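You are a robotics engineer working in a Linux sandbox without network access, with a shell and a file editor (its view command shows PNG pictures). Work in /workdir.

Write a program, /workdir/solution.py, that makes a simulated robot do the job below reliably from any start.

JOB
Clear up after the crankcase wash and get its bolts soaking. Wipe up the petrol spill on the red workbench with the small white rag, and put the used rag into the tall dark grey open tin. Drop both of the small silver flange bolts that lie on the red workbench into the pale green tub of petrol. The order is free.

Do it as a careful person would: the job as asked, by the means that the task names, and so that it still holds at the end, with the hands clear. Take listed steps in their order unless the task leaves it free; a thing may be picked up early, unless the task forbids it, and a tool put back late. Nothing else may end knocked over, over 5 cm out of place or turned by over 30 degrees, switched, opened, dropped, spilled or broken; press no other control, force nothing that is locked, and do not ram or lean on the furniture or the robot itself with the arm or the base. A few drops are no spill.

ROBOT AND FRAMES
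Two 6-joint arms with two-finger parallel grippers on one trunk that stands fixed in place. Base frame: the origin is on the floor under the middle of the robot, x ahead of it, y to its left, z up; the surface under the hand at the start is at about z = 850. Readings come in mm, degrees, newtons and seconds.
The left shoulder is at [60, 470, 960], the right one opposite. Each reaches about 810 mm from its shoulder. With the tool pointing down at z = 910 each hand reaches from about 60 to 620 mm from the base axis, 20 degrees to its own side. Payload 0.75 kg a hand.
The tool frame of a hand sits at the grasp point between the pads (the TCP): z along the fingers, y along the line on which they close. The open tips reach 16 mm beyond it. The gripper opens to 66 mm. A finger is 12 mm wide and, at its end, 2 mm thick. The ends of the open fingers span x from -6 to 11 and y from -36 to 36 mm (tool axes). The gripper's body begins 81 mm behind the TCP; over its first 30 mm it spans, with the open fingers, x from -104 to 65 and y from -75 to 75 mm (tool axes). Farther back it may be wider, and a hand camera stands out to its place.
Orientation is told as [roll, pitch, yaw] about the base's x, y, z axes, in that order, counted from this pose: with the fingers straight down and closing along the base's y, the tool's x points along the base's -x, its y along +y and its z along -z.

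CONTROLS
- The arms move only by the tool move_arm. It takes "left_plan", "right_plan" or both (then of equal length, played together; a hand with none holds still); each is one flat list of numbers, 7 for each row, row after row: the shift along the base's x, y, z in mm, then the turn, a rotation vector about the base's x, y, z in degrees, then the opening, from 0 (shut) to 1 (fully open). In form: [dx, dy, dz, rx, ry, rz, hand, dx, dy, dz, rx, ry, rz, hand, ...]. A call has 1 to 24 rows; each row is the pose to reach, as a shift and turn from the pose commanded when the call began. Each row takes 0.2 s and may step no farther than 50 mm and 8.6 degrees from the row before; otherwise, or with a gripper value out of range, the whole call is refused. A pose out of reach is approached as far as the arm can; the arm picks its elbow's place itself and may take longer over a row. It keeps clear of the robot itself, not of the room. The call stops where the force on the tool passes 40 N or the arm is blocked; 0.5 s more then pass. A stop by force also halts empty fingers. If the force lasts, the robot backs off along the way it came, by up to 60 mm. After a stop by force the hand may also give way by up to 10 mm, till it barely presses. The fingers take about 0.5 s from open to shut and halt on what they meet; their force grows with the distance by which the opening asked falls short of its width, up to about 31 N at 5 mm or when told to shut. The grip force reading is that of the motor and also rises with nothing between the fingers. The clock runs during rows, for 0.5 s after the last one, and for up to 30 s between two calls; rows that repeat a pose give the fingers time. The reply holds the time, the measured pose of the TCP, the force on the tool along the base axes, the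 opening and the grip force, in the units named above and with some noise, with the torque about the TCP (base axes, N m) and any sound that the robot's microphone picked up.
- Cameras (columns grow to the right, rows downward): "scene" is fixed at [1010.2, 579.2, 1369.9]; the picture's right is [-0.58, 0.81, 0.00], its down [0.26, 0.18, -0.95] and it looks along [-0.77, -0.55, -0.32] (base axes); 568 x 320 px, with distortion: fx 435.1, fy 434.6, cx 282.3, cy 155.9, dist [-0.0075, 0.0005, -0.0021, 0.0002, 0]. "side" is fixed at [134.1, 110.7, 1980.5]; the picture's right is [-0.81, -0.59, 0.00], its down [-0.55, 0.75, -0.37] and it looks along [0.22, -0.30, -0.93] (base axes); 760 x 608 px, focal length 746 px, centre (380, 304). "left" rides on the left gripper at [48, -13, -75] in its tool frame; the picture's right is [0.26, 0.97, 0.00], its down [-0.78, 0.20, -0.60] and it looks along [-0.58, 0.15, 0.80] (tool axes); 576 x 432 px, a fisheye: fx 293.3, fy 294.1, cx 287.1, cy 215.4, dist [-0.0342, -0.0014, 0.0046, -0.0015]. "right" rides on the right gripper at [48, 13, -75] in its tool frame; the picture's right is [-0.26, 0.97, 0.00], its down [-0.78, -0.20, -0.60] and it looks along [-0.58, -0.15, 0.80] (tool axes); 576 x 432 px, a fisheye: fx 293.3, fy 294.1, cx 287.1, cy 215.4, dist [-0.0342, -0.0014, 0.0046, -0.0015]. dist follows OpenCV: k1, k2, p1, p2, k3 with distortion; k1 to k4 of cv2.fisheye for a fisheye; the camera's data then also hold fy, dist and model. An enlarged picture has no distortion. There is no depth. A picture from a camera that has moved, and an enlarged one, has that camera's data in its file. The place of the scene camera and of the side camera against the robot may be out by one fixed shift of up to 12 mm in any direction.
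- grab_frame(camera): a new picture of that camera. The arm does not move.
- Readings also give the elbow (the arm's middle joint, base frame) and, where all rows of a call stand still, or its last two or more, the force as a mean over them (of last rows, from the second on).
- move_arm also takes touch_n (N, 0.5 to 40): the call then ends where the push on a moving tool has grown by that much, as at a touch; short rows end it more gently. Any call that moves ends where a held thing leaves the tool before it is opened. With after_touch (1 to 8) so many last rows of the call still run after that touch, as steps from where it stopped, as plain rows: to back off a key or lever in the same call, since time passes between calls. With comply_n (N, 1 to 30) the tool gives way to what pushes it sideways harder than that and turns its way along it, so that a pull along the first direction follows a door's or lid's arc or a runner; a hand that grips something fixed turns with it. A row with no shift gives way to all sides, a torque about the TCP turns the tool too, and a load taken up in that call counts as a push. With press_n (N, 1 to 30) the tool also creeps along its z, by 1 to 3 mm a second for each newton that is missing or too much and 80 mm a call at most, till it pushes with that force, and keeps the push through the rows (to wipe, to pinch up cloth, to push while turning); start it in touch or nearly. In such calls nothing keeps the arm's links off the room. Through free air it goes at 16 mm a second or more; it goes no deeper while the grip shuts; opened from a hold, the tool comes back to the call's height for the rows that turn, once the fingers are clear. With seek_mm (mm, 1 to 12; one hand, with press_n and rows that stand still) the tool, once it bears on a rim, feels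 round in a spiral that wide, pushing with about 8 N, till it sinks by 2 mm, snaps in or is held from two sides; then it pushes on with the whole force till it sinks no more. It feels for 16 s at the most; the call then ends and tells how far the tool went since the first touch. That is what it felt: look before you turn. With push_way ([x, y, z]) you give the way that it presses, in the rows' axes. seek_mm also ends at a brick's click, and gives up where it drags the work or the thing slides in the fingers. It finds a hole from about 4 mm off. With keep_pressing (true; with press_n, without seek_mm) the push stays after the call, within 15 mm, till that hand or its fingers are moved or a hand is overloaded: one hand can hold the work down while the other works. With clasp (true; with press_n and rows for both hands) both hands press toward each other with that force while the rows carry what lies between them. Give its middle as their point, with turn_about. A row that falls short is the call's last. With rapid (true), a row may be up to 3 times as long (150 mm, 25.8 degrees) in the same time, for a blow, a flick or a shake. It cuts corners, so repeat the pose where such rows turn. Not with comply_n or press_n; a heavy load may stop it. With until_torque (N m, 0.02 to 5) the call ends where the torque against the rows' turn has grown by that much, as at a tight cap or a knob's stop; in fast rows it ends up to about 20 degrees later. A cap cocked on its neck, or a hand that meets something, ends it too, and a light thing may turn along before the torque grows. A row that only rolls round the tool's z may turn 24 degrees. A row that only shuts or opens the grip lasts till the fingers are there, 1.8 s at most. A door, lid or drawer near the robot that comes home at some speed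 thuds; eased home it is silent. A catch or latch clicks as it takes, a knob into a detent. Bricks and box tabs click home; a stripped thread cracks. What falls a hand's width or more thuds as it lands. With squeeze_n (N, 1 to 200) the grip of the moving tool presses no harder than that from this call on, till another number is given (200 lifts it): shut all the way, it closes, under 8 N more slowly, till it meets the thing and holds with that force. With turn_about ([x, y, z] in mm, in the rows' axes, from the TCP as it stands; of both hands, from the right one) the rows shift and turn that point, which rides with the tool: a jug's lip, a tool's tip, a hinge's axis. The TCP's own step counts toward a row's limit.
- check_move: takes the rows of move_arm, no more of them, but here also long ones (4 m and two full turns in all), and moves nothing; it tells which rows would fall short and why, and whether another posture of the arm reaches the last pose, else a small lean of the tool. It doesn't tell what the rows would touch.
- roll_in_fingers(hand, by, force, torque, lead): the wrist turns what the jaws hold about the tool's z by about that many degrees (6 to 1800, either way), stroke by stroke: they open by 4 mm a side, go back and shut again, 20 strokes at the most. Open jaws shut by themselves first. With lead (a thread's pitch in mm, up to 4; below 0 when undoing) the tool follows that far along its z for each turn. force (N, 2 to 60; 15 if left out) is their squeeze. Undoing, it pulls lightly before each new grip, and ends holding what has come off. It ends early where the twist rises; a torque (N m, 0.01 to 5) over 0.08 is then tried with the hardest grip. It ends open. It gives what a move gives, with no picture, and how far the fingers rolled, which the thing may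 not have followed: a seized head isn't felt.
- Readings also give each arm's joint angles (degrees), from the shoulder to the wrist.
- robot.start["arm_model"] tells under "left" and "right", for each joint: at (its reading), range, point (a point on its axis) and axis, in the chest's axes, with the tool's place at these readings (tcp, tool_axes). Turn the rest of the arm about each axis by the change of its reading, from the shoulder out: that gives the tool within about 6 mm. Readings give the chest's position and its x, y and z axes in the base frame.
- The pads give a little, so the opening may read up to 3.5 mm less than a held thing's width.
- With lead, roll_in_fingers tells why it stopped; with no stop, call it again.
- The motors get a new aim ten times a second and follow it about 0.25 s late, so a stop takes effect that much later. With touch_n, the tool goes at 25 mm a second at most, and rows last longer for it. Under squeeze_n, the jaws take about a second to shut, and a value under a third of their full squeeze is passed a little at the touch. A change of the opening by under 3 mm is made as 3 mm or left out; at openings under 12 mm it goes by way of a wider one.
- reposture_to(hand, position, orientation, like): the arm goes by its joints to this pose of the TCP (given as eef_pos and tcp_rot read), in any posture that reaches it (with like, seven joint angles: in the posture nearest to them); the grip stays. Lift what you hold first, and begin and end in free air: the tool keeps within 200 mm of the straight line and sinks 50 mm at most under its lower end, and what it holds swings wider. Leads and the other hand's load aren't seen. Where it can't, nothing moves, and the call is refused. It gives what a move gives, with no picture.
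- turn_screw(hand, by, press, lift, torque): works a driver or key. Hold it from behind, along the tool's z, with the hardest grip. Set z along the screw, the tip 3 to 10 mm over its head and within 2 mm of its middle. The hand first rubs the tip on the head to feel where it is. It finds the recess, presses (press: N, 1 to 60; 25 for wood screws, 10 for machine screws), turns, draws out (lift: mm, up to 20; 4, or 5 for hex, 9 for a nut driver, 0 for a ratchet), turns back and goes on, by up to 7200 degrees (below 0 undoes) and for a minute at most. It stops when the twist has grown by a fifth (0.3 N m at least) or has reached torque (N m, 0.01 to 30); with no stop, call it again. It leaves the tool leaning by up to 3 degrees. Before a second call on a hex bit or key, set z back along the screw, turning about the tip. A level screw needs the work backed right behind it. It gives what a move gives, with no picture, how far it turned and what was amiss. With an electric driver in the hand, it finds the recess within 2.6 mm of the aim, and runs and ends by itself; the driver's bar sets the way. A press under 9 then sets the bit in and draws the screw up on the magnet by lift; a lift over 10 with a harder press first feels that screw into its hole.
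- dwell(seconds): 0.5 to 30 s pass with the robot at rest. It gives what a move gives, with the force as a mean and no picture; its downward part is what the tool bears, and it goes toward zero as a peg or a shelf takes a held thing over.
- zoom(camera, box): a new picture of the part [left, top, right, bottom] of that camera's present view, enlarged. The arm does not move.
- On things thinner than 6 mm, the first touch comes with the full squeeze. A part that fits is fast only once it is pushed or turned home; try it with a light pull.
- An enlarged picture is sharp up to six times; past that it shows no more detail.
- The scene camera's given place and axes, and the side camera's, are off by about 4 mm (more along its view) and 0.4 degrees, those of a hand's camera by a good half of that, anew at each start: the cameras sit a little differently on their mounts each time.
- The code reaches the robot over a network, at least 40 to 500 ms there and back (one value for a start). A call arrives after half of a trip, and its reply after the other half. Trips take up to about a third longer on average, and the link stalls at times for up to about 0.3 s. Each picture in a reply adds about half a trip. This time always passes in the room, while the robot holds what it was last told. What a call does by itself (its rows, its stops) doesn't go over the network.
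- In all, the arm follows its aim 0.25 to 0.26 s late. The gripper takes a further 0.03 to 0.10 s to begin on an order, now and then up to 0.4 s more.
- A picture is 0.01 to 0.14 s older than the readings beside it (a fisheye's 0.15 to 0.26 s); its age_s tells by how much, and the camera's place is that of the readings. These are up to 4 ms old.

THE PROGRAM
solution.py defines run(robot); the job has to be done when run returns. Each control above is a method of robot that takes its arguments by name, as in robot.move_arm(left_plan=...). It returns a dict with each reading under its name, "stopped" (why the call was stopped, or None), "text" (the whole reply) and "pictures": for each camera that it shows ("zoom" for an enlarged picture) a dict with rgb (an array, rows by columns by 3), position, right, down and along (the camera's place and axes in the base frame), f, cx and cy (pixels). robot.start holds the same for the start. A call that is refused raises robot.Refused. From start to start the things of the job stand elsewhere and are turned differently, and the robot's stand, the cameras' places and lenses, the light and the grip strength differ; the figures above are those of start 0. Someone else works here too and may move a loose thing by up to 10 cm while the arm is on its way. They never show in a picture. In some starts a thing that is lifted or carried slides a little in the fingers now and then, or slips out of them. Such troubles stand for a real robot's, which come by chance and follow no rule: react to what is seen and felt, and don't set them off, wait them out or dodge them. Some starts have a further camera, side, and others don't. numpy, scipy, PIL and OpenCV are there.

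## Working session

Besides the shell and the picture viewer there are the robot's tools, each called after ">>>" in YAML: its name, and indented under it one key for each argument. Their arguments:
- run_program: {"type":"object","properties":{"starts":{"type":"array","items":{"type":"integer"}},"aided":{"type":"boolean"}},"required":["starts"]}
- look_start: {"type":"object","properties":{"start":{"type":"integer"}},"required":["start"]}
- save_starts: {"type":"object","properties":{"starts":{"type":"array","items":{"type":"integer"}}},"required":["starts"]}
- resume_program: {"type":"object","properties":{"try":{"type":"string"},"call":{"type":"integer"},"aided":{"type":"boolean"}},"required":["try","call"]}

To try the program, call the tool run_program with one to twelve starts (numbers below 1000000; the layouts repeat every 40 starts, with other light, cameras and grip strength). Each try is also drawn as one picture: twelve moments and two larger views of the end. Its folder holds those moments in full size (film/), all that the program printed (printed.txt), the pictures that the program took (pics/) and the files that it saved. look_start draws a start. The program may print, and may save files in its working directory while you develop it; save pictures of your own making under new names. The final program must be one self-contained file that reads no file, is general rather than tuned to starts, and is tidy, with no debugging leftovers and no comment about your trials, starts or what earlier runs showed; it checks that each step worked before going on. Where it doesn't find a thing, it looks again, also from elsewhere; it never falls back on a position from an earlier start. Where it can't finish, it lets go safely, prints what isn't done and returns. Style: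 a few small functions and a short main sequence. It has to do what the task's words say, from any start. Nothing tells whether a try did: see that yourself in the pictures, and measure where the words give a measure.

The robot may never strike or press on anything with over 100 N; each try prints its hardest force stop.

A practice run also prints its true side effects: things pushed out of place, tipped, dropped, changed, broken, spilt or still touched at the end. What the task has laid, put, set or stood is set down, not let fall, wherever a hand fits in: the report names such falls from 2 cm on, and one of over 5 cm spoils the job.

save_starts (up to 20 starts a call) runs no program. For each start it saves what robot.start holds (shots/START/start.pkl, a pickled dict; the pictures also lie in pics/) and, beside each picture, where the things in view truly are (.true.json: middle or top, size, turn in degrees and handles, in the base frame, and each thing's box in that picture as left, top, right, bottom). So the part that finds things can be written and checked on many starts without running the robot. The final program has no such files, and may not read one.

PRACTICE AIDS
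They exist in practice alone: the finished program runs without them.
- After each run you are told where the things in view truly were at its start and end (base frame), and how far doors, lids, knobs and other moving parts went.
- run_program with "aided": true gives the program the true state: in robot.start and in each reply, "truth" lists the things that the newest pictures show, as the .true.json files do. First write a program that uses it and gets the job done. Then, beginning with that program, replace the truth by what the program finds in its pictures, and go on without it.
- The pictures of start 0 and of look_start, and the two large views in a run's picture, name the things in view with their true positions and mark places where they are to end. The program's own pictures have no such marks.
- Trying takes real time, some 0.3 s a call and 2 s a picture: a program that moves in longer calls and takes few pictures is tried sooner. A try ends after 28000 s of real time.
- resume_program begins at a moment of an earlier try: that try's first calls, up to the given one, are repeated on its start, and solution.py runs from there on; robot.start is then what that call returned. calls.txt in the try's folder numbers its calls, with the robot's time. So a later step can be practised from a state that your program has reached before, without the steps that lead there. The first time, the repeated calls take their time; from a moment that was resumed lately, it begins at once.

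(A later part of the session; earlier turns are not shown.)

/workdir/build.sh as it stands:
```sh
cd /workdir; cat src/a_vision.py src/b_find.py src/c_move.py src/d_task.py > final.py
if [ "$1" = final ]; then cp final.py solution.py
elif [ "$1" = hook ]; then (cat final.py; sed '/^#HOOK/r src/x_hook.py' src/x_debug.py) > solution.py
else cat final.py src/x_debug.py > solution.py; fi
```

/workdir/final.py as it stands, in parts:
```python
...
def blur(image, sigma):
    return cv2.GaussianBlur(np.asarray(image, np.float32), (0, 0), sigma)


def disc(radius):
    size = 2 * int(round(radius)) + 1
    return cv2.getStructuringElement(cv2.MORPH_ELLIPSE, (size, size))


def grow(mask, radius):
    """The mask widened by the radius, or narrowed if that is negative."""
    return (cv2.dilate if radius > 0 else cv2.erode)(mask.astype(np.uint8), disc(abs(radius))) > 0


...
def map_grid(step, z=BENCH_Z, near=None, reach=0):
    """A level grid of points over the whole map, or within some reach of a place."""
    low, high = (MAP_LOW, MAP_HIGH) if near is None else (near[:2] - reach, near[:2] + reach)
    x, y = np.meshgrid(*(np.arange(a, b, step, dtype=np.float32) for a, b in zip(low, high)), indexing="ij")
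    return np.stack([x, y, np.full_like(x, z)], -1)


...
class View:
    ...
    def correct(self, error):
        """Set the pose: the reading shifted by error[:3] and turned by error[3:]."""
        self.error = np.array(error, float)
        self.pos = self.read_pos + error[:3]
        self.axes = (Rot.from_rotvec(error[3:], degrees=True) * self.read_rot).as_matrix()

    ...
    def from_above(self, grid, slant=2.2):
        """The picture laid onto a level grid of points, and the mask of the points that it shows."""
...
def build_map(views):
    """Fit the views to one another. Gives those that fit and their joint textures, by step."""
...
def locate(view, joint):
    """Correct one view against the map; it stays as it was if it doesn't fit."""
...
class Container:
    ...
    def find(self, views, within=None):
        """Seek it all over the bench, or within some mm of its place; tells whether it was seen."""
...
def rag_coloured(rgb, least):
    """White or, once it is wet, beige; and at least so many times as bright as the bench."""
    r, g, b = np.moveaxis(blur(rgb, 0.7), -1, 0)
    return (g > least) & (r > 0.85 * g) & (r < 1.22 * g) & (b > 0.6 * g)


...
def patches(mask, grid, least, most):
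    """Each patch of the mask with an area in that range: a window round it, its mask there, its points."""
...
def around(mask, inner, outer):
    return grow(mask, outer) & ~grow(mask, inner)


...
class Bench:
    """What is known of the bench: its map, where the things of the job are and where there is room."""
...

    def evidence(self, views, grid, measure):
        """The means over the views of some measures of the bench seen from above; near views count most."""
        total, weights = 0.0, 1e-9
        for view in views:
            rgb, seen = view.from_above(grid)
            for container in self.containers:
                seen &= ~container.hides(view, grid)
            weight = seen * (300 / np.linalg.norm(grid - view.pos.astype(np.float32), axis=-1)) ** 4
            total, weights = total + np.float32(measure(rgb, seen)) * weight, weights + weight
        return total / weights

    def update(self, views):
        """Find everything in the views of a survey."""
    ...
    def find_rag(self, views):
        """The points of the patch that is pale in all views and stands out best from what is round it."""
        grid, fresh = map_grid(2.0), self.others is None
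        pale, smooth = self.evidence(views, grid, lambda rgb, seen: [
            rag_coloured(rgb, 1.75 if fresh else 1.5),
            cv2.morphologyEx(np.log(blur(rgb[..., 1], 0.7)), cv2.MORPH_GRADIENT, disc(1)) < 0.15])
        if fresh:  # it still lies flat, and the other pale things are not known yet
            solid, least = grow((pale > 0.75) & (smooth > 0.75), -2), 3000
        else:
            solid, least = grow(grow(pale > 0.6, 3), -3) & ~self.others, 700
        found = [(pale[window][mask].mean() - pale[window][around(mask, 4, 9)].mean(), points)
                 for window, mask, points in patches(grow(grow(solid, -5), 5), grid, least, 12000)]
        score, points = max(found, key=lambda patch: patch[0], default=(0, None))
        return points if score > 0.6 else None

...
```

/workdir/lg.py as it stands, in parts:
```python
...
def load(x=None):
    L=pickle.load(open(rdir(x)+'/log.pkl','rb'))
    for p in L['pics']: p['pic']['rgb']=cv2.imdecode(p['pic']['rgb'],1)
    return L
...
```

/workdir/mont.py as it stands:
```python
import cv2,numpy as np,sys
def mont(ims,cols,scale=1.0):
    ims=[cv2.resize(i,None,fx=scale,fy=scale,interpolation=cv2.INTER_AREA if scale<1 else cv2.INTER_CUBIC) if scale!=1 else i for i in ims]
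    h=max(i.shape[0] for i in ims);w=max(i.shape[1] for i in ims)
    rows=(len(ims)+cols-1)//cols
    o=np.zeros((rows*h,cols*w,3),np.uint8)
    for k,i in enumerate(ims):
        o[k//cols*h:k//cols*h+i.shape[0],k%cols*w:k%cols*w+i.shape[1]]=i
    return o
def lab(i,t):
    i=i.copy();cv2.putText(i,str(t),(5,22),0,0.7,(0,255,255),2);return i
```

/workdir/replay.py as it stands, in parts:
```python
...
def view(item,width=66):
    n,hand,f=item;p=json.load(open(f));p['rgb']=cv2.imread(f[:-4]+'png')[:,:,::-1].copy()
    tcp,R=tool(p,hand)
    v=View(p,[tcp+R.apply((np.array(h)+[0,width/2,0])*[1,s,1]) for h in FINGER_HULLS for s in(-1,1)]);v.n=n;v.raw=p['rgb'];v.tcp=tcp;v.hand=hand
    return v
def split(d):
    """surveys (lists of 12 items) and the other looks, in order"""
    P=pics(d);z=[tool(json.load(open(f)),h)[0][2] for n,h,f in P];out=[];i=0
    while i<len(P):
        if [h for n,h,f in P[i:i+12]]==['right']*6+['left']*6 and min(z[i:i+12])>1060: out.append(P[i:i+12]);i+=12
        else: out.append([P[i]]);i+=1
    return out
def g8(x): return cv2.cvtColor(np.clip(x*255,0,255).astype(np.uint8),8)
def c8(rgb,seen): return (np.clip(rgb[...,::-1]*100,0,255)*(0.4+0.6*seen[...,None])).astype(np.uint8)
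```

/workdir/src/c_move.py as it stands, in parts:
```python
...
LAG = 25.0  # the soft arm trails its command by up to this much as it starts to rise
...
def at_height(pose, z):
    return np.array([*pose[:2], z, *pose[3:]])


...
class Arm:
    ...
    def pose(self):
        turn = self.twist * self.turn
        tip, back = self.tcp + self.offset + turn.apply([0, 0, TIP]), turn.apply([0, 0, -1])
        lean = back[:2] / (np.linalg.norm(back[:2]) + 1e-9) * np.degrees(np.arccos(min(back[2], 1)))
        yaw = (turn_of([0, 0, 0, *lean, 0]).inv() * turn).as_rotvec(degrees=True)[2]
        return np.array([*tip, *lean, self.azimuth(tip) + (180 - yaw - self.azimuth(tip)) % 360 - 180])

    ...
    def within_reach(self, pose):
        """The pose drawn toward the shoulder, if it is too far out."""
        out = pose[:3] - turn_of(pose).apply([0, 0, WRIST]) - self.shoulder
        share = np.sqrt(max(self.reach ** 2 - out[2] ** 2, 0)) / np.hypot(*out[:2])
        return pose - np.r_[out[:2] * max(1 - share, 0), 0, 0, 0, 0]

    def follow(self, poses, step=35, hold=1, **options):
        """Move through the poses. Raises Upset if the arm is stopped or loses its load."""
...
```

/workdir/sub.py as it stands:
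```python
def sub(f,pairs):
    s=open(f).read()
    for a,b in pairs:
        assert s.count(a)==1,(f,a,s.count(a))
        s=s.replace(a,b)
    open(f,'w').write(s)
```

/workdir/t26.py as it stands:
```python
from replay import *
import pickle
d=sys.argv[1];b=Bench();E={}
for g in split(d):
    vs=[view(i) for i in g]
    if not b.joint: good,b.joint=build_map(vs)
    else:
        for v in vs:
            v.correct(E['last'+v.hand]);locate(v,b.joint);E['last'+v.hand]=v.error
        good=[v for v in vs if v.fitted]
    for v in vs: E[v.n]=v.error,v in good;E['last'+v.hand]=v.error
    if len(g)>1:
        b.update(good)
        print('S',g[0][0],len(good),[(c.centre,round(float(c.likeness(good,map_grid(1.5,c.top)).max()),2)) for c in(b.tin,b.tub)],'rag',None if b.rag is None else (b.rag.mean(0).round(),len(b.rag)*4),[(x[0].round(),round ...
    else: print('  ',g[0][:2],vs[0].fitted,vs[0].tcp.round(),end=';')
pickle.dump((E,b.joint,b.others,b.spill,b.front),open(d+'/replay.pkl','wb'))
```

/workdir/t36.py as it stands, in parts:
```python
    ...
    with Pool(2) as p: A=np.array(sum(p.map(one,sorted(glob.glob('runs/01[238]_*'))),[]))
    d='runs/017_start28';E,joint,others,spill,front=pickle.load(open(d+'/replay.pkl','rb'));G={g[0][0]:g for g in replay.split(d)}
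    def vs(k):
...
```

>>> run_program:
  starts: [504816,654336,56]
  aided: true

```text
start 504816: the program ran to its end; ended at 157 s after 91 calls; force stops 0; side effects: none; picture: runs/025_start504816/film.png
truly, at the start (base frame, mm): white rag middle [640.0, -169.0, 850.0], its own corners [[701.0, -213.0, 851.0], [677.0, -132.0, 850.0], [598.0, -135.0, 850.0], [579.0, -191.0, 850.0]], 100% lying open; waste petrol tin middle [437.0, -442.0, 925.0], turned 110.0 degrees; short flange bolt middle [342.0, 24.0, 857.0], turned -29.0 degrees; pale green tub middle [450.0, 50.0, 893.0], turned 151.0 degrees; medium flange bolt middle [288.0, -67.0, 856.0], turned -161.0 degrees; lid middle [570.0, 420.0, 1065.0], turned 90.0 degrees; motor oil bottle middle [570.0, 420.0, 961.0], turned 90.0 degrees; degreaser spray trigger middle [570.0, 73.0, 1075.0], turned to -0.0 degrees (shut 0.0, open 20.0); measuring jug middle [580.0, 260.0, 922.0], turned -70.0 degrees
truly, at the end (base frame, mm): white rag middle [640.0, -169.0, 850.0], its own corners [[701.0, -213.0, 851.0], [677.0, -132.0, 850.0], [598.0, -135.0, 850.0], [579.0, -191.0, 850.0]], 100% lying open; waste petrol tin middle [437.0, -442.0, 925.0], turned 110.0 degrees; short flange bolt middle [456.0, 31.0, 860.0], turned -48.0 degrees; pale green tub middle [450.0, 50.0, 893.0], turned 151.0 degrees; medium flange bolt middle [463.0, 68.0, 874.0], turned 52.0 degrees; air valve middle [512.0, -551.0, 976.0], turned to 0.0 degrees (shut 0.0, open 90.0); lid middle [570.0, 420.0, 1065.0], turned 90.0 degrees; motor oil bottle middle [570.0, 420.0, 961.0], turned 90.0 degrees; measuring jug middle [580.0, 260.0, 922.0], turned -70.0 degrees
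truly, parts that move: degreaser spray trigger turns from 0 (shut) to 20 (open) degrees: -0 at the start, -0 to -0 on the way, -0 at the end; air valve turns from 0 (shut) to 90 (open) degrees: 0 at the start, 0 to 0 on the way, 0 at the end
Not done: the spill is not wiped up; the rag is not in the tin.

start 654336: the program ran to its end; ended at 172 s after 89 calls; force stops 0; side effects: none; picture: runs/025_start654336/film.png
truly, at the start (base frame, mm): white rag middle [640.0, -169.0, 850.0], its own corners [[701.0, -213.0, 851.0], [677.0, -132.0, 850.0], [598.0, -135.0, 850.0], [579.0, -191.0, 850.0]], 100% lying open; waste petrol tin middle [437.0, -442.0, 925.0], turned 110.0 degrees; short flange bolt middle [342.0, 24.0, 857.0], turned -29.0 degrees; pale green tub middle [450.0, 50.0, 893.0], turned 151.0 degrees; medium flange bolt middle [288.0, -67.0, 856.0], turned -161.0 degrees; lid middle [570.0, 420.0, 1065.0], turned 90.0 degrees; motor oil bottle middle [570.0, 420.0, 961.0], turned 90.0 degrees; degreaser spray trigger middle [570.0, 73.0, 1075.0], turned to -0.0 degrees (shut 0.0, open 20.0); measuring jug middle [580.0, 260.0, 922.0], turned -70.0 degrees
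truly, at the end (base frame, mm): white rag middle [640.0, -169.0, 850.0], its own corners [[701.0, -213.0, 851.0], [677.0, -132.0, 850.0], [598.0, -135.0, 850.0], [579.0, -191.0, 850.0]], 100% lying open; waste petrol tin middle [437.0, -442.0, 925.0], turned 110.0 degrees; short flange bolt middle [476.0, 59.0, 860.0], turned -79.0 degrees; pale green tub middle [450.0, 50.0, 893.0], turned 151.0 degrees; medium flange bolt middle [453.0, 36.0, 858.0], turned -12.0 degrees; air valve middle [512.0, -551.0, 976.0], turned to 0.0 degrees (shut 0.0, open 90.0); lid middle [570.0, 420.0, 1065.0], turned 90.0 degrees; motor oil bottle middle [570.0, 420.0, 961.0], turned 90.0 degrees; measuring jug middle [580.0, 260.0, 922.0], turned -70.0 degrees
truly, parts that move: degreaser spray trigger turns from 0 (shut) to 20 (open) degrees: -0 at the start, -0 to -0 on the way, -0 at the end; air valve turns from 0 (shut) to 90 (open) degrees: 0 at the start, 0 to 0 on the way, 0 at the end
Not done: the spill is not wiped up; the rag is not in the tin.

start 56: the program ran to its end; ended at 154 s after 83 calls; force stops 0; side effects: none; picture: runs/025_start56/film.png
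truly, at the start (base frame, mm): white rag middle [640.0, -169.0, 850.0], its own corners [[701.0, -212.0, 851.0], [677.0, -132.0, 850.0], [598.0, -135.0, 850.0], [580.0, -190.0, 850.0]], 100% lying open; waste petrol tin middle [437.0, -442.0, 925.0], turned 110.0 degrees; short flange bolt middle [341.0, 24.0, 857.0], turned -29.0 degrees; pale green tub middle [450.0, 50.0, 893.0], turned 151.0 degrees; medium flange bolt middle [288.0, -67.0, 856.0], turned -161.0 degrees; lid middle [570.0, 420.0, 1065.0], turned 90.0 degrees; motor oil bottle middle [570.0, 420.0, 961.0], turned 90.0 degrees; degreaser spray trigger middle [570.0, 74.0, 1075.0], turned to -0.0 degrees (shut 0.0, open 20.0); measuring jug middle [580.0, 260.0, 922.0], turned -70.0 degrees
truly, at the end (base frame, mm): white rag middle [640.0, -169.0, 850.0], its own corners [[701.0, -212.0, 851.0], [677.0, -132.0, 850.0], [598.0, -135.0, 850.0], [580.0, -190.0, 850.0]], 100% lying open; waste petrol tin middle [437.0, -442.0, 925.0], turned 110.0 degrees; short flange bolt middle [456.0, 36.0, 860.0], turned -51.0 degrees; pale green tub middle [450.0, 50.0, 893.0], turned 151.0 degrees; medium flange bolt middle [427.0, 56.0, 857.0], turned 93.0 degrees; air valve middle [512.0, -551.0, 976.0], turned to 0.0 degrees (shut 0.0, open 90.0); lid middle [570.0, 420.0, 1065.0], turned 90.0 degrees; motor oil bottle middle [570.0, 420.0, 961.0], turned 90.0 degrees; measuring jug middle [580.0, 260.0, 922.0], turned -70.0 degrees
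truly, parts that move: degreaser spray trigger turns from 0 (shut) to 20 (open) degrees: -0 at the start, -0 to -0 on the way, -0 at the end; air valve turns from 0 (shut) to 90 (open) degrees: 0 at the start, 0 to 0 on the way, 0 at the end
Not done: the spill is not wiped up; the rag is not in the tin.
```

```bash
cd /workdir; bash build.sh final; cp solution.py solution_026.py; awk 'length>120' solution.py; grep -nE "open\(|pickle|imwrite|truth" solution.py; diff solution_021.py solution.py; python3 -c "import solution"
```

```text
476a477
> LAG = 25.0  # the soft arm trails its command by up to this much as it starts to rise
846c847
<     arm.follow(poses[-2::-1], step=15)
---
>     arm.follow([arm.within_reach(at_height(pose, pose[2] + LAG)) for pose in poses[::-1]], step=15)
```

>>> run_program:
  starts: [410016,520023,630024,740025,850026,960027,170029,280037,390006,440030,550033,660028]

```text
start 410016: the program ran to its end; ended at 321 s after 184 calls; force stops 0; side effects: none; picture: runs/026_start410016/film.png
truly, at the start (base frame, mm): white rag middle [640.0, -169.0, 850.0], its own corners [[701.0, -212.0, 851.0], [677.0, -132.0, 850.0], [598.0, -135.0, 850.0], [580.0, -190.0, 850.0]], 100% lying open; waste petrol tin middle [437.0, -442.0, 925.0], turned 110.0 degrees; short flange bolt middle [341.0, 24.0, 857.0], turned -29.0 degrees; pale green tub middle [450.0, 50.0, 893.0], turned 151.0 degrees; medium flange bolt middle [288.0, -67.0, 856.0], turned -161.0 degrees; lid middle [570.0, 420.0, 1065.0], turned 90.0 degrees; motor oil bottle middle [570.0, 420.0, 961.0], turned 90.0 degrees; air valve middle [512.0, -551.0, 976.0], turned to 0.0 degrees (shut 0.0, open 90.0); measuring jug middle [580.0, 260.0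, 922.0], turned -70.0 degrees
truly, at the end (base frame, mm): white rag middle [424.0, -441.0, 860.0], its own corners [[427.0, -463.0, 854.0], [458.0, -430.0, 854.0], [397.0, -411.0, 854.0], [385.0, -456.0, 860.0]], 49% lying open; waste petrol tin middle [437.0, -442.0, 925.0], turned 110.0 degrees; short flange bolt middle [460.0, 43.0, 858.0], turned -95.0 degrees; pale green tub middle [450.0, 50.0, 893.0], turned 151.0 degrees; medium flange bolt middle [430.0, 54.0, 858.0], turned 132.0 degrees; lid middle [570.0, 420.0, 1065.0], turned 90.0 degrees; air valve middle [512.0, -551.0, 976.0], turned to 0.0 degrees (shut 0.0, open 90.0); motor oil bottle middle [570.0, 420.0, 961.0], turned 90.0 degrees; measuring jug middle [580.0, 260.0, 922.0], turned -70.0 degrees
truly, parts that move: air valve turns from 0 (shut) to 90 (open) degrees: 0 at the start, 0 to 0 on the way, 0 at the end; degreaser spray trigger turns from 0 (shut) to 20 (open) degrees: -0 at the start, -0 to -0 on the way, -0 at the end
All done.

start 520023: the program ran to its end; ended at 360 s after 207 calls; force stops 0; side effects: none; picture: runs/026_start520023/film.png
truly, at the start (base frame, mm): white rag middle [640.0, -69.0, 850.0], its own corners [[701.0, -113.0, 851.0], [677.0, -32.0, 850.0], [598.0, -35.0, 850.0], [579.0, -91.0, 850.0]], 100% lying open; waste petrol tin middle [435.0, -369.0, 925.0], turned 76.0 degrees; short flange bolt middle [306.0, -22.0, 857.0], turned 170.0 degrees; pale green tub middle [374.0, 162.0, 893.0], turned 138.0 degrees; medium flange bolt middle [288.0, 50.0, 856.0], turned -128.0 degrees; lid middle [570.0, 520.0, 1065.0], turned 90.0 degrees; motor oil bottle middle [570.0, 520.0, 961.0], turned 90.0 degrees; measuring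 jug middle [580.0, 360.0, 922.0], turned -70.0 degrees; air valve middle [512.0, -451.0, 976.0], turned to 0.0 degrees (shut 0.0, open 90.0); degreaser spray trigger middle [570.0, 173.0, 1075.0], turned to -0.0 degrees (shut 0.0, open 20.0); degreaser spray middle [570.0, 210.0, 985.0], turned 90.0 degrees
truly, at the end (base frame, mm): white rag middle [425.0, -372.0, 859.0], its own corners [[430.0, -384.0, 854.0], [459.0, -365.0, 855.0], [399.0, -344.0, 854.0], [389.0, -397.0, 857.0]], 44% lying open; waste petrol tin middle [435.0, -369.0, 925.0], turned 76.0 degrees; short flange bolt middle [351.0, 161.0, 858.0], turned 143.0 degrees; pale green tub middle [374.0, 162.0, 893.0], turned 138.0 degrees; medium flange bolt middle [382.0, 167.0, 860.0], turned -30.0 degrees; air valve middle [512.0, -451.0, 976.0], turned to 0.0 degrees (shut 0.0, open 90.0); lid middle [570.0, 520.0, 1065.0], turned 90.0 degrees; motor oil bottle middle [570.0, 520.0, 961.0], turned 90.0 degrees; measuring jug middle [580.0, 360.0, 922.0], turned -70.0 degrees; degreaser spray trigger middle [570.0, 173.0, 1075.0], turned to -0.0 degrees (shut 0.0, open 20.0); degreaser spray middle [570.0, 210.0, 985.0], turned 90.0 degrees
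truly, parts that move: air valve turns from 0 (shut) to 90 (open) degrees: 0 at the start, 0 to 0 on the way, 0 at the end; degreaser spray trigger turns from 0 (shut) to 20 (open) degrees: -0 at the start, -0 to -0 on the way, -0 at the end
All done.

start 630024: the program ran to its end; ended at 413 s after 195 calls; force stops 0; side effects: none; picture: runs/026_start630024/film.png
truly, at the start (base frame, mm): white rag middle [640.0, -169.0, 850.0], its own corners [[701.0, -213.0, 851.0], [677.0, -132.0, 850.0], [598.0, -135.0, 850.0], [579.0, -191.0, 850.0]], 100% lying open; waste petrol tin middle [415.0, -453.0, 925.0], turned -86.0 degrees; short flange bolt middle [348.0, 30.0, 857.0], turned 165.0 degrees; pale green tub middle [433.0, -73.0, 893.0], turned 15.0 degrees; medium flange bolt middle [252.0, -57.0, 856.0], turned 125.0 degrees; lid middle [570.0, 420.0, 1065.0], turned 90.0 degrees; motor oil bottle middle [570.0, 420.0, 961.0], turned 90.0 degrees; air valve middle [512.0, -551.0, 976.0], turned to 0.0 degrees (shut 0.0, open 90.0); measuring jug middle [580.0, 260.0, 922.0], turned -70.0 degrees
truly, at the end (base frame, mm): white rag middle [397.0, -444.0, 861.0], its own corners [[412.0, -482.0, 856.0], [432.0, -447.0, 856.0], [377.0, -411.0, 854.0], [360.0, -448.0, 877.0]], 50% lying open; waste petrol tin middle [415.0, -453.0, 925.0], turned -86.0 degrees; short flange bolt middle [450.0, -90.0, 860.0], turned -128.0 degrees; pale green tub middle [434.0, -73.0, 893.0], turned 15.0 degrees; medium flange bolt middle [431.0, -51.0, 857.0], turned 44.0 degrees; lid middle [570.0, 420.0, 1065.0], turned 90.0 degrees; air valve middle [512.0, -551.0, 976.0], turned to 0.0 degrees (shut 0.0, open 90.0); motor oil bottle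 middle [570.0, 420.0, 961.0], turned 90.0 degrees; measuring jug middle [580.0, 260.0, 922.0], turned -70.0 degrees
truly, parts that move: air valve turns from 0 (shut) to 90 (open) degrees: 0 at the start, 0 to 0 on the way, 0 at the end; degreaser spray trigger turns from 0 (shut) to 20 (open) degrees: -0 at the start, -0 to -0 on the way, -0 at the end
All done.

start 740025: the program ran to its end; ended at 1226 s after 774 calls; force stops 1, the hardest at 40 N; side effects: none; picture: runs/026_start740025/film.png
truly, at the start (base frame, mm): white rag middle [640.0, -119.0, 850.0], its own corners [[701.0, -162.0, 851.0], [677.0, -82.0, 850.0], [598.0, -85.0, 850.0], [580.0, -140.0, 850.0]], 100% lying open; waste petrol tin middle [452.0, -301.0, 925.0], turned 24.0 degrees; short flange bolt middle [350.0, -163.0, 857.0], turned 38.0 degrees; pale green tub middle [433.0, 58.0, 893.0], turned -44.0 degrees; medium flange bolt middle [295.0, -183.0, 856.0], turned -39.0 degrees; lid middle [570.0, 470.0, 1065.0], turned 90.0 degrees; motor oil bottle middle [570.0, 470.0, 961.0], turned 90.0 degrees; measuring jug middle [580.0, 310.0, 922.0], turned -70.0 degrees; air valve middle [512.0, -501.0, 976.0], turned to 0.0 degrees (shut 0.0, open 90.0)
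truly, at the end (base frame, mm): white rag middle [436.0, -296.0, 859.0], its own corners [[452.0, -317.0, 854.0], [445.0, -287.0, 865.0], [415.0, -272.0, 855.0], [418.0, -278.0, 862.0]], 47% lying open; waste petrol tin middle [452.0, -301.0, 925.0], turned 24.0 degrees; short flange bolt middle [425.0, 53.0, 858.0], turned 71.0 degrees; pale green tub middle [433.0, 58.0, 893.0], turned -44.0 degrees; medium flange bolt middle [411.0, 55.0, 860.0], turned -122.0 degrees; lid middle [570.0, 470.0, 1065.0], turned 90.0 degrees; air valve middle [512.0, -501.0, 976.0], turned to 0.0 degrees (shut 0.0, open 90.0); motor oil bottle middle [570.0, 470.0, 961.0], turned 90.0 degrees; measuring jug middle [580.0, 310.0, 922.0], turned -70.0 degrees; degreaser spray trigger middle [570.0, 124.0, 1075.0], turned to -0.0 degrees (shut 0.0, open 20.0)
truly, parts that move: air valve turns from 0 (shut) to 90 (open) degrees: 0 at the start, 0 to 0 on the way, 0 at the end; degreaser spray trigger turns from 0 (shut) to 20 (open) degrees: -0 at the start, -0 to -0 on the way, -0 at the end
Looking again: the right arm was stopped: stopped in row 5 (right hand): the force on the tool passed its limit at 40 N (the readings are from after the stop); the commanded pose is now the measured one.
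Looking again: a bolt was not seen.
Looking again: a bolt was not seen.
Looking again: a bolt was not seen.
Looking again: a bolt was not seen.
Looking again: a bolt was not seen.
Looking again: a bolt was not seen.
Looking again: a bolt was not seen.
Looking again: a bolt was not seen.
Looking again: a bolt was not seen.
Looking again: a bolt was not seen.
Looking again: a bolt was not seen.
Not done: 1 bolt(s) not in the tub.

start 850026: the program ran to its end; ended at 633 s after 301 calls; force stops 0; side effects: none; picture: runs/026_start850026/film.png
truly, at the start (base frame, mm): white rag middle [640.0, -119.0, 850.0], its own corners [[701.0, -162.0, 851.0], [677.0, -82.0, 850.0], [598.0, -85.0, 850.0], [580.0, -140.0, 850.0]], 100% lying open; waste petrol tin middle [404.0, -378.0, 925.0], turned 114.0 degrees; short flange bolt middle [277.0, -129.0, 857.0], turned -18.0 degrees; pale green tub middle [310.0, 57.0, 893.0], turned 88.0 degrees; medium flange bolt middle [306.0, -163.0, 856.0], turned 14.0 degrees; lid middle [570.0, 470.0, 1065.0], turned 90.0 degrees; motor oil bottle middle [570.0, 470.0, 961.0], turned 90.0 degrees; air valve middle [512.0, -501.0, 976.0], turned to 0.0 degrees (shut 0.0, open 90.0); measuring jug middle [580.0, 310.0, 922.0], turned -70.0 degrees
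truly, at the end (base frame, mm): white rag middle [385.0, -375.0, 861.0], its own corners [[396.0, -389.0, 854.0], [408.0, -354.0, 855.0], [356.0, -385.0, 854.0], [348.0, -371.0, 870.0]], 36% lying open; waste petrol tin middle [404.0, -378.0, 925.0], turned 114.0 degrees; short flange bolt middle [297.0, 35.0, 860.0], turned 145.0 degrees; pale green tub middle [310.0, 57.0, 893.0], turned 88.0 degrees; medium flange bolt middle [303.0, 60.0, 857.0], turned -107.0 degrees; air valve middle [512.0, -501.0, 976.0], turned to 0.0 degrees (shut 0.0, open 90.0); lid middle [570.0, 470.0, 1065.0], turned 90.0 degrees; motor oil bottle middle [570.0, 470.0, 961.0], turned 90.0 degrees; measuring jug middle [580.0, 310.0, 922.0], turned -70.0 degrees
truly, parts that move: air valve turns from 0 (shut) to 90 (open) degrees: 0 at the start, 0 to 0 on the way, 0 at the end; degreaser spray trigger turns from 0 (shut) to 20 (open) degrees: -0 at the start, -0 to -0 on the way, -0 at the end
Looking again: the rag was not seen.
Looking again: the rag was not seen.
All done.

start 960027: the program ran to its end; ended at 495 s after 257 calls; force stops 0; side effects: none; picture: runs/026_start960027/film.png
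truly, at the start (base frame, mm): white rag middle [640.0, -69.0, 850.0], its own corners [[701.0, -112.0, 851.0], [677.0, -32.0, 850.0], [598.0, -35.0, 850.0], [580.0, -90.0, 850.0]], 100% lying open; waste petrol tin middle [445.0, -312.0, 925.0], turned -12.0 degrees; short flange bolt middle [329.0, -11.0, 857.0], turned 65.0 degrees; pale green tub middle [368.0, 188.0, 893.0], turned 134.0 degrees; medium flange bolt middle [315.0, -163.0, 856.0], turned 28.0 degrees; lid middle [570.0, 520.0, 1065.0], turned 90.0 degrees; motor oil bottle middle [570.0, 520.0, 961.0], turned 90.0 degrees; air valve middle [512.0, -451.0, 976.0], turned to 0.0 degrees (shut 0.0, open 90.0); measuring jug middle [580.0, 360.0, 922.0], turned -70.0 degrees; degreaser spray trigger middle [570.0, 174.0, 1075.0], turned to -0.0 degrees (shut 0.0, open 20.0); degreaser spray middle [570.0, 210.0, 985.0], turned 90.0 degrees
truly, at the end (base frame, mm): white rag middle [424.0, -324.0, 860.0], its own corners [[432.0, -357.0, 854.0], [452.0, -300.0, 854.0], [392.0, -300.0, 855.0], [393.0, -335.0, 866.0]], 44% lying open; waste petrol tin middle [445.0, -312.0, 925.0], turned -12.0 degrees; short flange bolt middle [356.0, 210.0, 857.0], turned 172.0 degrees; pale green tub middle [368.0, 188.0, 893.0], turned 134.0 degrees; medium flange bolt middle [363.0, 189.0, 860.0], turned 150.0 degrees; air valve middle [512.0, -451.0, 976.0], turned to 0.0 degrees (shut 0.0, open 90.0); lid middle [570.0, 520.0, 1065.0], turned 90.0 degrees; motor oil bottle middle [570.0, 520.0, 961.0], turned 90.0 degrees; measuring jug middle [580.0, 360.0, 922.0], turned -70.0 degrees; degreaser spray trigger middle [570.0, 174.0, 1075.0], turned to -0.0 degrees (shut 0.0, open 20.0); degreaser spray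 middle [570.0, 210.0, 985.0], turned 90.0 degrees
truly, parts that move: air valve turns from 0 (shut) to 90 (open) degrees: 0 at the start, 0 to 0 on the way, 0 at the end; degreaser spray trigger turns from 0 (shut) to 20 (open) degrees: -0 at the start, -0 to -0 on the way, -0 at the end
Looking again: the tub is out of this arm's reach.
All done.

start 170029: the program ran to its end; ended at 365 s after 196 calls; force stops 0; side effects: none; picture: runs/026_start170029/film.png
truly, at the start (base frame, mm): white rag middle [690.0, -169.0, 850.0], its own corners [[751.0, -213.0, 851.0], [727.0, -132.0, 850.0], [648.0, -135.0, 850.0], [629.0, -191.0, 850.0]], 100% lying open; waste petrol tin middle [473.0, -405.0, 925.0], turned 37.0 degrees; short flange bolt middle [319.0, 17.0, 857.0], turned 7.0 degrees; pale green tub middle [427.0, 99.0, 893.0], turned -55.0 degrees; medium flange bolt middle [376.0, -105.0, 856.0], turned -113.0 degrees; lid middle [620.0, 420.0, 1065.0], turned 90.0 degrees; motor oil bottle middle [620.0, 420.0, 961.0], turned 90.0 degrees
truly, at the end (base frame, mm): white rag middle [452.0, -408.0, 861.0], its own corners [[440.0, -431.0, 854.0], [475.0, -397.0, 855.0], [427.0, -378.0, 860.0], [431.0, -430.0, 859.0]], 36% lying open; waste petrol tin middle [473.0, -405.0, 925.0], turned 37.0 degrees; short flange bolt middle [442.0, 93.0, 860.0], turned -85.0 degrees; pale green tub middle [427.0, 99.0, 893.0], turned -55.0 degrees; medium flange bolt middle [416.0, 87.0, 860.0], turned -59.0 degrees; air valve middle [562.0, -551.0, 976.0], turned to 0.0 degrees (shut 0.0, open 90.0); lid middle [620.0, 420.0, 1065.0], turned 90.0 degrees; motor oil bottle middle [620.0, 420.0, 961.0], turned 90.0 degrees
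truly, parts that move: air valve turns from 0 (shut) to 90 (open) degrees: 0 at the start, 0 to 0 on the way, 0 at the end; degreaser spray trigger turns from 0 (shut) to 20 (open) degrees: -0 at the start, -0 to -0 on the way, -0 at the end
All done.

start 280037: the program ran to its end; ended at 355 s after 182 calls; force stops 0; side effects: none; picture: runs/026_start280037/film.png
truly, at the start (base frame, mm): white rag middle [640.0, 181.0, 850.0], its own corners [[701.0, 137.0, 851.0], [677.0, 218.0, 850.0], [598.0, 215.0, 850.0], [579.0, 159.0, 850.0]], 100% lying open; waste petrol tin middle [395.0, -108.0, 925.0], turned 36.0 degrees; short flange bolt middle [268.0, 189.0, 857.0], turned -95.0 degrees; pale green tub middle [447.0, 384.0, 893.0], turned -19.0 degrees; medium flange bolt middle [300.0, 289.0, 856.0], turned -8.0 degrees; degreaser spray trigger middle [570.0, 423.0, 1075.0], turned to -0.0 degrees (shut 0.0, open 20.0); air valve middle [512.0, -201.0, 976.0], turned to 0.0 degrees (shut 0.0, open 90.0); degreaser spray middle [570.0, 460.0, 985.0], turned 90.0 degrees; chrome collar middle [560.0, 320.0, 860.0], turned 90.0 degrees
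truly, at the end (base frame, mm): white rag middle [391.0, -98.0, 858.0], its own corners [[427.0, -148.0, 860.0], [417.0, -88.0, 854.0], [392.0, -58.0, 854.0], [378.0, -78.0, 854.0]], 54% lying open; waste petrol tin middle [395.0, -108.0, 925.0], turned 36.0 degrees; short flange bolt middle [470.0, 390.0, 857.0], turned -44.0 degrees; pale green tub middle [447.0, 384.0, 893.0], turned -19.0 degrees; medium flange bolt middle [444.0, 361.0, 858.0], turned 0.0 degrees; degreaser spray trigger middle [570.0, 423.0, 1075.0], turned to -0.0 degrees (shut 0.0, open 20.0); degreaser spray middle [570.0, 460.0, 985.0], turned 90.0 degrees; measuring jug middle [580.0, 610.0, 922.0], turned -70.0 degrees; air valve middle [512.0, -201.0, 976.0], turned to 0.0 degrees (shut 0.0, open 90.0); lid middle [570.0, 770.0, 1065.0], turned 90.0 degrees; chrome collar middle [560.0, 320.0, 860.0], turned 90.0 degrees; motor oil bottle middle [570.0, 770.0, 961.0], turned 90.0 degrees
truly, parts that move: degreaser spray trigger turns from 0 (shut) to 20 (open) degrees: -0 at the start, -0 to -0 on the way, -0 at the end; air valve turns from 0 (shut) to 90 (open) degrees: 0 at the start, 0 to 0 on the way, 0 at the end
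All done.

start 390006: the program ran to its end; ended at 309 s after 177 calls; force stops 0; side effects: none; picture: runs/026_start390006/film.png
truly, at the start (base frame, mm): white rag middle [640.0, 181.0, 850.0], its own corners [[701.0, 137.0, 851.0], [677.0, 218.0, 850.0], [598.0, 215.0, 850.0], [579.0, 159.0, 850.0]], 100% lying open; waste petrol tin middle [412.0, -11.0, 925.0], turned 36.0 degrees; short flange bolt middle [257.0, 271.0, 857.0], turned 20.0 degrees; pale green tub middle [400.0, 390.0, 893.0], turned -105.0 degrees; medium flange bolt middle [305.0, 117.0, 856.0], turned -90.0 degrees; degreaser spray trigger middle [570.0, 423.0, 1075.0], turned to -0.0 degrees (shut 0.0, open 20.0); air valve middle [512.0, -201.0, 976.0], turned to 0.0 degrees (shut 0.0, open 90.0); degreaser spray middle [570.0, 460.0, 985.0], turned 90.0 degrees; chrome collar middle [560.0, 320.0, 860.0], turned 90.0 degrees
truly, at the end (base frame, mm): white rag middle [411.0, -10.0, 859.0], its own corners [[457.0, -46.0, 861.0], [399.0, -13.0, 854.0], [415.0, 29.0, 854.0], [376.0, 6.0, 854.0]], 45% lying open; waste petrol tin middle [412.0, -11.0, 925.0], turned 36.0 degrees; short flange bolt middle [408.0, 389.0, 860.0], turned 5.0 degrees; pale green tub middle [400.0, 390.0, 893.0], turned -105.0 degrees; medium flange bolt middle [393.0, 376.0, 858.0], turned -8.0 degrees; degreaser spray trigger middle [570.0, 423.0, 1075.0], turned to -0.0 degrees (shut 0.0, open 20.0); degreaser spray middle [570.0, 460.0, 985.0], turned 90.0 degrees; air valve middle [512.0, -201.0, 976.0], turned to 0.0 degrees (shut 0.0, open 90.0); measuring jug middle [580.0, 610.0, 922.0], turned -70.0 degrees; chrome collar middle [560.0, 320.0, 860.0], turned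 90.0 degrees
truly, parts that move: degreaser spray trigger turns from 0 (shut) to 20 (open) degrees: -0 at the start, -0 to -0 on the way, -0 at the end; air valve turns from 0 (shut) to 90 (open) degrees: 0 at the start, 0 to 0 on the way, 0 at the end
All done.

start 440030: the program ran to its end; ended at 363 s after 186 calls; force stops 0; side effects: none; picture: runs/026_start440030/film.png
truly, at the start (base frame, mm): white rag middle [690.0, -169.0, 850.0], its own corners [[751.0, -213.0, 851.0], [727.0, -132.0, 850.0], [648.0, -135.0, 850.0], [629.0, -191.0, 850.0]], 100% lying open; waste petrol tin middle [520.0, -334.0, 925.0], turned 4.0 degrees; short flange bolt middle [382.0, -171.0, 857.0], turned 29.0 degrees; pale green tub middle [499.0, -22.0, 893.0], turned -39.0 degrees; medium flange bolt middle [310.0, -86.0, 856.0], turned -67.0 degrees; lid middle [620.0, 420.0, 1065.0], turned 90.0 degrees; motor oil bottle middle [620.0, 420.0, 961.0], turned 90.0 degrees
truly, at the end (base frame, mm): white rag middle [507.0, -340.0, 859.0], its own corners [[526.0, -343.0, 858.0], [512.0, -329.0, 856.0], [484.0, -327.0, 855.0], [479.0, -352.0, 854.0]], 46% lying open; waste petrol tin middle [520.0, -335.0, 925.0], turned 4.0 degrees; short flange bolt middle [498.0, -40.0, 860.0], turned 121.0 degrees; pale green tub middle [499.0, -22.0, 893.0], turned -40.0 degrees; medium flange bolt middle [511.0, 4.0, 874.0], turned 74.0 degrees; lid middle [620.0, 420.0, 1065.0], turned 90.0 degrees; air valve middle [562.0, -551.0, 976.0], turned to 0.0 degrees (shut 0.0, open 90.0); motor oil bottle middle [620.0, 420.0, 961.0], turned 90.0 degrees
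truly, parts that move: air valve turns from 0 (shut) to 90 (open) degrees: 0 at the start, 0 to 0 on the way, 0 at the end; degreaser spray trigger turns from 0 (shut) to 20 (open) degrees: -0 at the start, -0 to -0 on the way, -0 at the end
All done.

start 550033: the program ran to its end; ended at 373 s after 209 calls; force stops 0; side effects: none; picture: runs/026_start550033/film.png
truly, at the start (base frame, mm): white rag middle [690.0, -169.0, 850.0], its own corners [[751.0, -212.0, 851.0], [727.0, -132.0, 850.0], [648.0, -135.0, 850.0], [630.0, -190.0, 850.0]], 100% lying open; waste petrol tin middle [415.0, -383.0, 925.0], turned 75.0 degrees; short flange bolt middle [388.0, -6.0, 857.0], turned 111.0 degrees; pale green tub middle [411.0, 89.0, 893.0], turned 13.0 degrees; medium flange bolt middle [347.0, -79.0, 856.0], turned -35.0 degrees; lid middle [620.0, 420.0, 1065.0], turned 90.0 degrees; motor oil bottle middle [620.0, 420.0, 961.0], turned 90.0 degrees
truly, at the end (base frame, mm): white rag middle [391.0, -376.0, 862.0], its own corners [[389.0, -421.0, 854.0], [410.0, -366.0, 854.0], [389.0, -349.0, 860.0], [371.0, -348.0, 870.0]], 40% lying open; waste petrol tin middle [415.0, -383.0, 925.0], turned 75.0 degrees; short flange bolt middle [406.0, 111.0, 860.0], turned -10.0 degrees; pale green tub middle [411.0, 89.0, 893.0], turned 13.0 degrees; medium flange bolt middle [429.0, 88.0, 858.0], turned -96.0 degrees; air valve middle [562.0, -551.0, 976.0], turned to 0.0 degrees (shut 0.0, open 90.0); lid middle [620.0, 420.0, 1065.0], turned 90.0 degrees; motor oil bottle middle [620.0, 420.0, 961.0], turned 90.0 degrees
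truly, parts that move: air valve turns from 0 (shut) to 90 (open) degrees: 0 at the start, 0 to 0 on the way, 0 at the end; degreaser spray trigger turns from 0 (shut) to 20 (open) degrees: -0 at the start, -0 to -0 on the way, -0 at the end
All done.

start 660028: the program ran to its end; ended at 520 s after 255 calls; force stops 0; side effects: none; picture: runs/026_start660028/film.png
truly, at the start (base frame, mm): white rag middle [690.0, 231.0, 850.0], its own corners [[751.0, 187.0, 851.0], [727.0, 268.0, 850.0], [648.0, 265.0, 850.0], [629.0, 209.0, 850.0]], 100% lying open; waste petrol tin middle [498.0, -97.0, 925.0], turned -111.0 degrees; short flange bolt middle [365.0, 255.0, 857.0], turned -162.0 degrees; pale green tub middle [412.0, 429.0, 893.0], turned -111.0 degrees; medium flange bolt middle [411.0, 126.0, 856.0], turned -142.0 degrees; degreaser spray trigger middle [620.0, 473.0, 1075.0], turned to -0.0 degrees (shut 0.0, open 20.0); degreaser spray middle [620.0, 510.0, 985.0], turned 90.0 degrees; chrome collar middle [610.0, 370.0, 860.0], turned 90.0 degrees
truly, at the end (base frame, mm): white rag middle [495.0, -97.0, 857.0], its own corners [[500.0, -155.0, 859.0], [524.0, -97.0, 856.0], [494.0, -46.0, 855.0], [449.0, -70.0, 857.0]], 78% lying open; waste petrol tin middle [498.0, -97.0, 925.0], turned -111.0 degrees; short flange bolt middle [395.0, 443.0, 857.0], turned -176.0 degrees; pale green tub middle [412.0, 429.0, 893.0], turned -111.0 degrees; medium flange bolt middle [403.0, 430.0, 860.0], turned -158.0 degrees; degreaser spray trigger middle [620.0, 473.0, 1075.0], turned to -0.0 degrees (shut 0.0, open 20.0); degreaser spray middle [620.0, 510.0, 985.0], turned 90.0 degrees; chrome collar middle [610.0,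 370.0, 860.0], turned 90.0 degrees; measuring jug middle [630.0, 660.0, 922.0], turned -70.0 degrees; air valve middle [562.0, -151.0, 976.0], turned to 0.0 degrees (shut 0.0, open 90.0)
truly, parts that move: degreaser spray trigger turns from 0 (shut) to 20 (open) degrees: -0 at the start, -0 to -0 on the way, -0 at the end; air valve turns from 0 (shut) to 90 (open) degrees: 0 at the start, 0 to 0 on the way, 0 at the end
Looking again: the tin is out of this arm's reach.
All done.
```

```bash
cd /workdir; cmp solution.py solution_026.py && echo same; grep -nE "stop|force" runs/026_start740025/calls.txt | head -3; sed -n 52,84p runs/026_start740025/calls.txt | tr '\n' ';'; echo; python3 t26.py runs/026_start850026 2>&1 | cut -c1-420
```

```text
same
52 96.3 s move_arm;53 97.5 s move_arm;54 97.6 s grab_frame;55 99.6 s move_arm;56 101.6 s move_arm;57 103.6 s move_arm;58 105.2 s move_arm;59 106.7 s move_arm;60 109.5 s move_arm;61 112.3 s move_arm;62 113.5 s move_arm;63 113.6 s grab_frame;64 115.2 s move_arm;65 116.4 s move_arm;66 118.0 s move_arm;67 119.8 s move_arm;68 121.4 s move_arm;69 124.1 s move_arm;70 127.5 s move_arm;71 128.9 s move_arm;72 130.5 s move_arm;73 131.7 s move_arm;74 131.8 s grab_frame;75 134.8 s move_arm;76 135.8 s move_arm;77 135.9 s grab_frame;78 138.1 s move_arm;79 139.1 s move_arm;80 139.2 s grab_frame;81 142.5 s move_arm;82 142.6 s grab_frame;83 144.2 s move_arm;84 146.2 s move_arm;
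S 6 12 [(array([ 401. , -377.5]), 0.61), (array([309.5,  59. ]), 0.58)] rag None [(array([ 274., -127.]), 0.53), (array([ 303., -162.]), 0.51)]
   (68, 'right') True [ 304. -158.  951.];   (72, 'right') True [ 304. -169.  906.];   (82, 'right') True [312.  50. 994.];   (92, 'right') True [ 275. -136.  948.];   (95, 'right') True [ 277. -126.  906.];   (105, 'right') True [309.  54. 977.];S 118 12 [(array([ 401. , -377.5]), 0.63), (array([309.5,  59. ]), 0.61)] rag None []
S 169 12 [(array([ 401. , -377.5]), 0.55), (array([309.5,  59. ]), 0.56)] rag (array([ 641., -123.]), 6500) []
   (220, 'right') True [ 638. -130.  963.];   (224, 'right') True [ 629. -130.  908.];   (234, 'right') True [ 406. -207.  936.];   (245, 'right') True [ 488. -193.  952.];   (257, 'right') True [ 307. -205.  991.];   (260, 'right') True [ 452. -174.  940.];   (270, 'right') True [ 307. -205.  992.];   (273, 'right') True [ 413. -172.  940.];   (282, 'right') True [ 306. -205.  992.];   (286, 'right') True [ 415. -38
```

```bash
cd /workdir; cat > t45.py <<'E'
from replay import *
import pickle
d=sys.argv[1];E=pickle.load(open(d+'/replay.pkl','rb'))[0];rows=[]
for g in [g for g in split(d) if len(g)>1][:3]:
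    vs=[view(i) for i in g]
    for v in vs: v.correct(E[v.n][0])
    b=Bench()
    for c in (b.tin,b.tub): c.find(vs)
    grid=map_grid(2.0,near=np.array([640.,-119]),reach=130)
    rgb=np.dstack(b.evidence(vs,grid,lambda rgb,seen:list(np.moveaxis(rgb,-1,0))))
    pale,smooth=b.evidence(vs,grid,lambda rgb,seen:[rag_coloured(rgb,1.75),cv2.morphologyEx(np.log(blur(rgb[...,1],0.7)),cv2.MORPH_GRADIENT,disc(1))<0.15])
    solid=grow(grow(grow((pale>0.75)&(smooth>0.75),-2),-5),5)
    print([(len(p)*4,round(float(pale[w][m].mean()-pale[w][around(m,4,9)].mean()),2)) for w,m,p in patches(solid,grid,500,1e6)])
    rows.append(np.hstack([c8(rgb*0.7,np.ones(pale.shape)),g8(pale),g8(smooth),g8(solid*1.)]))
    if len(rows)==1:
        for v in vs:
            r,s=v.from_above(map_grid(2.0,near=np.array([640.,-119]),reach=20))
            if s.mean()>0.3: print(v.n,v.hand,round(s.mean(),2),r[s].mean(0).round(2),int(np.linalg.norm(v.pos-[640,-119,850])))
cv2.imwrite('v/a.jpg',cv2.resize(np.vstack(rows),None,fx=1.6,fy=1.6),[1,88])
E
python3 t45.py runs/026_start850026
```

```text
[(4428, 0.54)]
10 right 1.0 [2.72 2.84 3.  ] 519
14 right 1.0 [2.72 2.85 3.01] 428
29 right 1.0 [2.67 2.78 2.93] 600
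49 left 1.0 [2.76 2.88 3.03] 530
55 left 1.0 [2.8  2.91 3.06] 636
60 left 1.0 [2.77 2.9  3.04] 772
[(3140, 0.46), (508, 0.29)]
[(6524, 0.78)]
```

View /workdir/v/a.jpg

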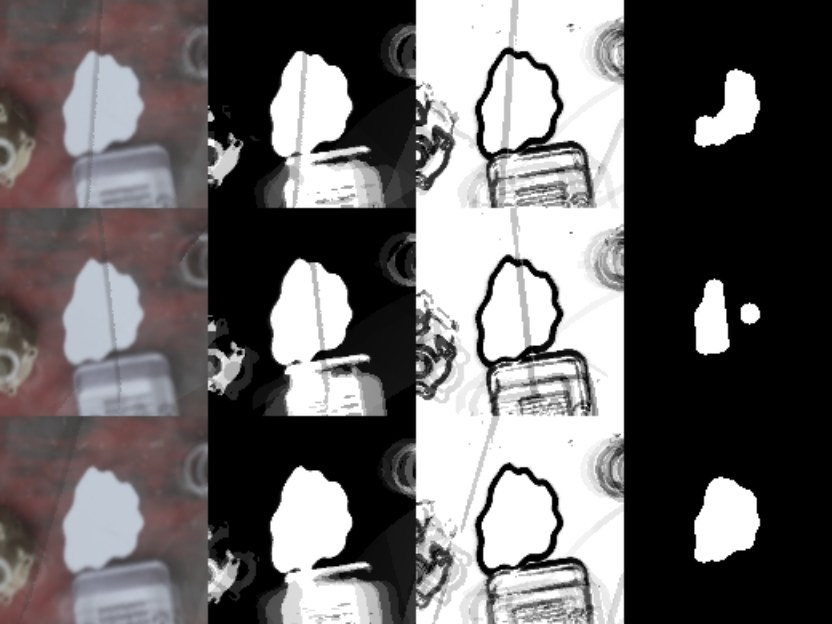

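```bash
cd /workdir; cp -r src src_v15; python3 - <<'E'
from sub import sub
sub('src/b_find.py',[('''    def evidence(self, views, grid, measure):
        """The means over the views of some measures of the bench seen from above; near views count most."""
''','''    def evidence(self, views, grid, measure, margin=0):
        """The means of some measures over the views from above, without their margins; near views count most."""
'''),
('''            weight = seen * (300 /''','''            weight = grow(seen, -margin) * (300 /'''),
('''cv2.MORPH_GRADIENT, disc(1)) < 0.15])''','''cv2.MORPH_GRADIENT, disc(1)) < 0.15], margin=5)''')])
sub('src/d_task.py',[('''    arm.follow([arm.within_reach(at_height(pose, pose[2] + LAG)) for pose in poses[::-1]], step=15)
''','''    with contextlib.suppress(Upset):  # the load is in, and the next move begins by rising anyway
        arm.follow([arm.within_reach(at_height(pose, pose[2] + LAG)) for pose in poses[::-1]], step=15)
''')])
E
cat src/a_vision.py src/b_find.py src/c_move.py src/d_task.py > final.py; awk 'length>120' final.py
cat > t46.py <<'E'
from replay import *
from multiprocessing import Pool
_ev=Bench.evidence
def one(d):
    cv2.setNumThreads(1)
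    G=[g for g in split(d) if len(g)>1][:4];b=Bench();out=[]
    for k,g in enumerate(G):
        vs=[view(i) for i in g]
        if not b.joint: vs,b.joint=build_map(vs);E={v.hand:v.error for v in vs}
        else:
            for v in vs: v.correct(E[v.hand]);locate(v,b.joint)
            vs=[v for v in vs if v.fitted]
        for c in (b.tin,b.tub): c.find(vs)
        Bench.evidence=lambda s,v,g,m,margin=0:_ev(s,v,g,m);old=b.find_rag(vs);Bench.evidence=_ev
        new=b.find_rag(vs)
        if k==0: b.update(vs)
        f=lambda r:'-' if r is None else '%d,%d:%d'%(*r.mean(0),len(r)*4)
        out.append('.' if old is None and new is None else f(old)+'>'+f(new))
    return d.split('start')[1]+' '+' | '.join(out)
with Pool(2) as p:
    for r in p.imap(one,sys.argv[1:]): print(r,flush=True)
E
timeout 570 python3 t46.py runs/026_* runs/023_start377228 runs/021_start3[0-5]
```

```text
170029 692,-169:6348>692,-169:6344 | .
280037 637,187:4976>632,184:5852 | .
390006 644,170:6480>644,170:6480 | .
410016 645,-173:6404>645,-173:6404 | .
440030 696,-172:6424>696,-172:6420 | .
520023 642,-71:6460>642,-71:6460 | .
550033 694,-175:6424>694,-175:6424 | .
630024 643,-170:6564>643,-170:6564 | .
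660028 689,226:6516>689,226:6516 | 361,13:2140>362,13:2196 | .
740025 644,-119:6268>644,-119:6292 | 643,-118:9768>643,-118:9768 | 643,-118:9784>643,-118:9784 | 642,-118:9820>642,-118:9824
850026 ->640,-123:6496 | 641,-122:10068>641,-122:10068 | 641,-122:10104>641,-122:10104 | .
960027 637,-73:6532>637,-73:6532 | 639,-72:10172>639,-72:10136 | .
377228 689,226:6568>689,226:6568 | 341,8:2084>341,8:2112 | .
30 697,-175:6552>697,-175:6552 | .
31 694,-171:6792>694,-171:6792 | .
32 646,-127:6560>646,-127:6580 | .
33 694,-171:6448>694,-171:6460 | .
34 642,-118:6328>642,-118:6324 | .
35 648,177:6448>648,177:6484 | .
```

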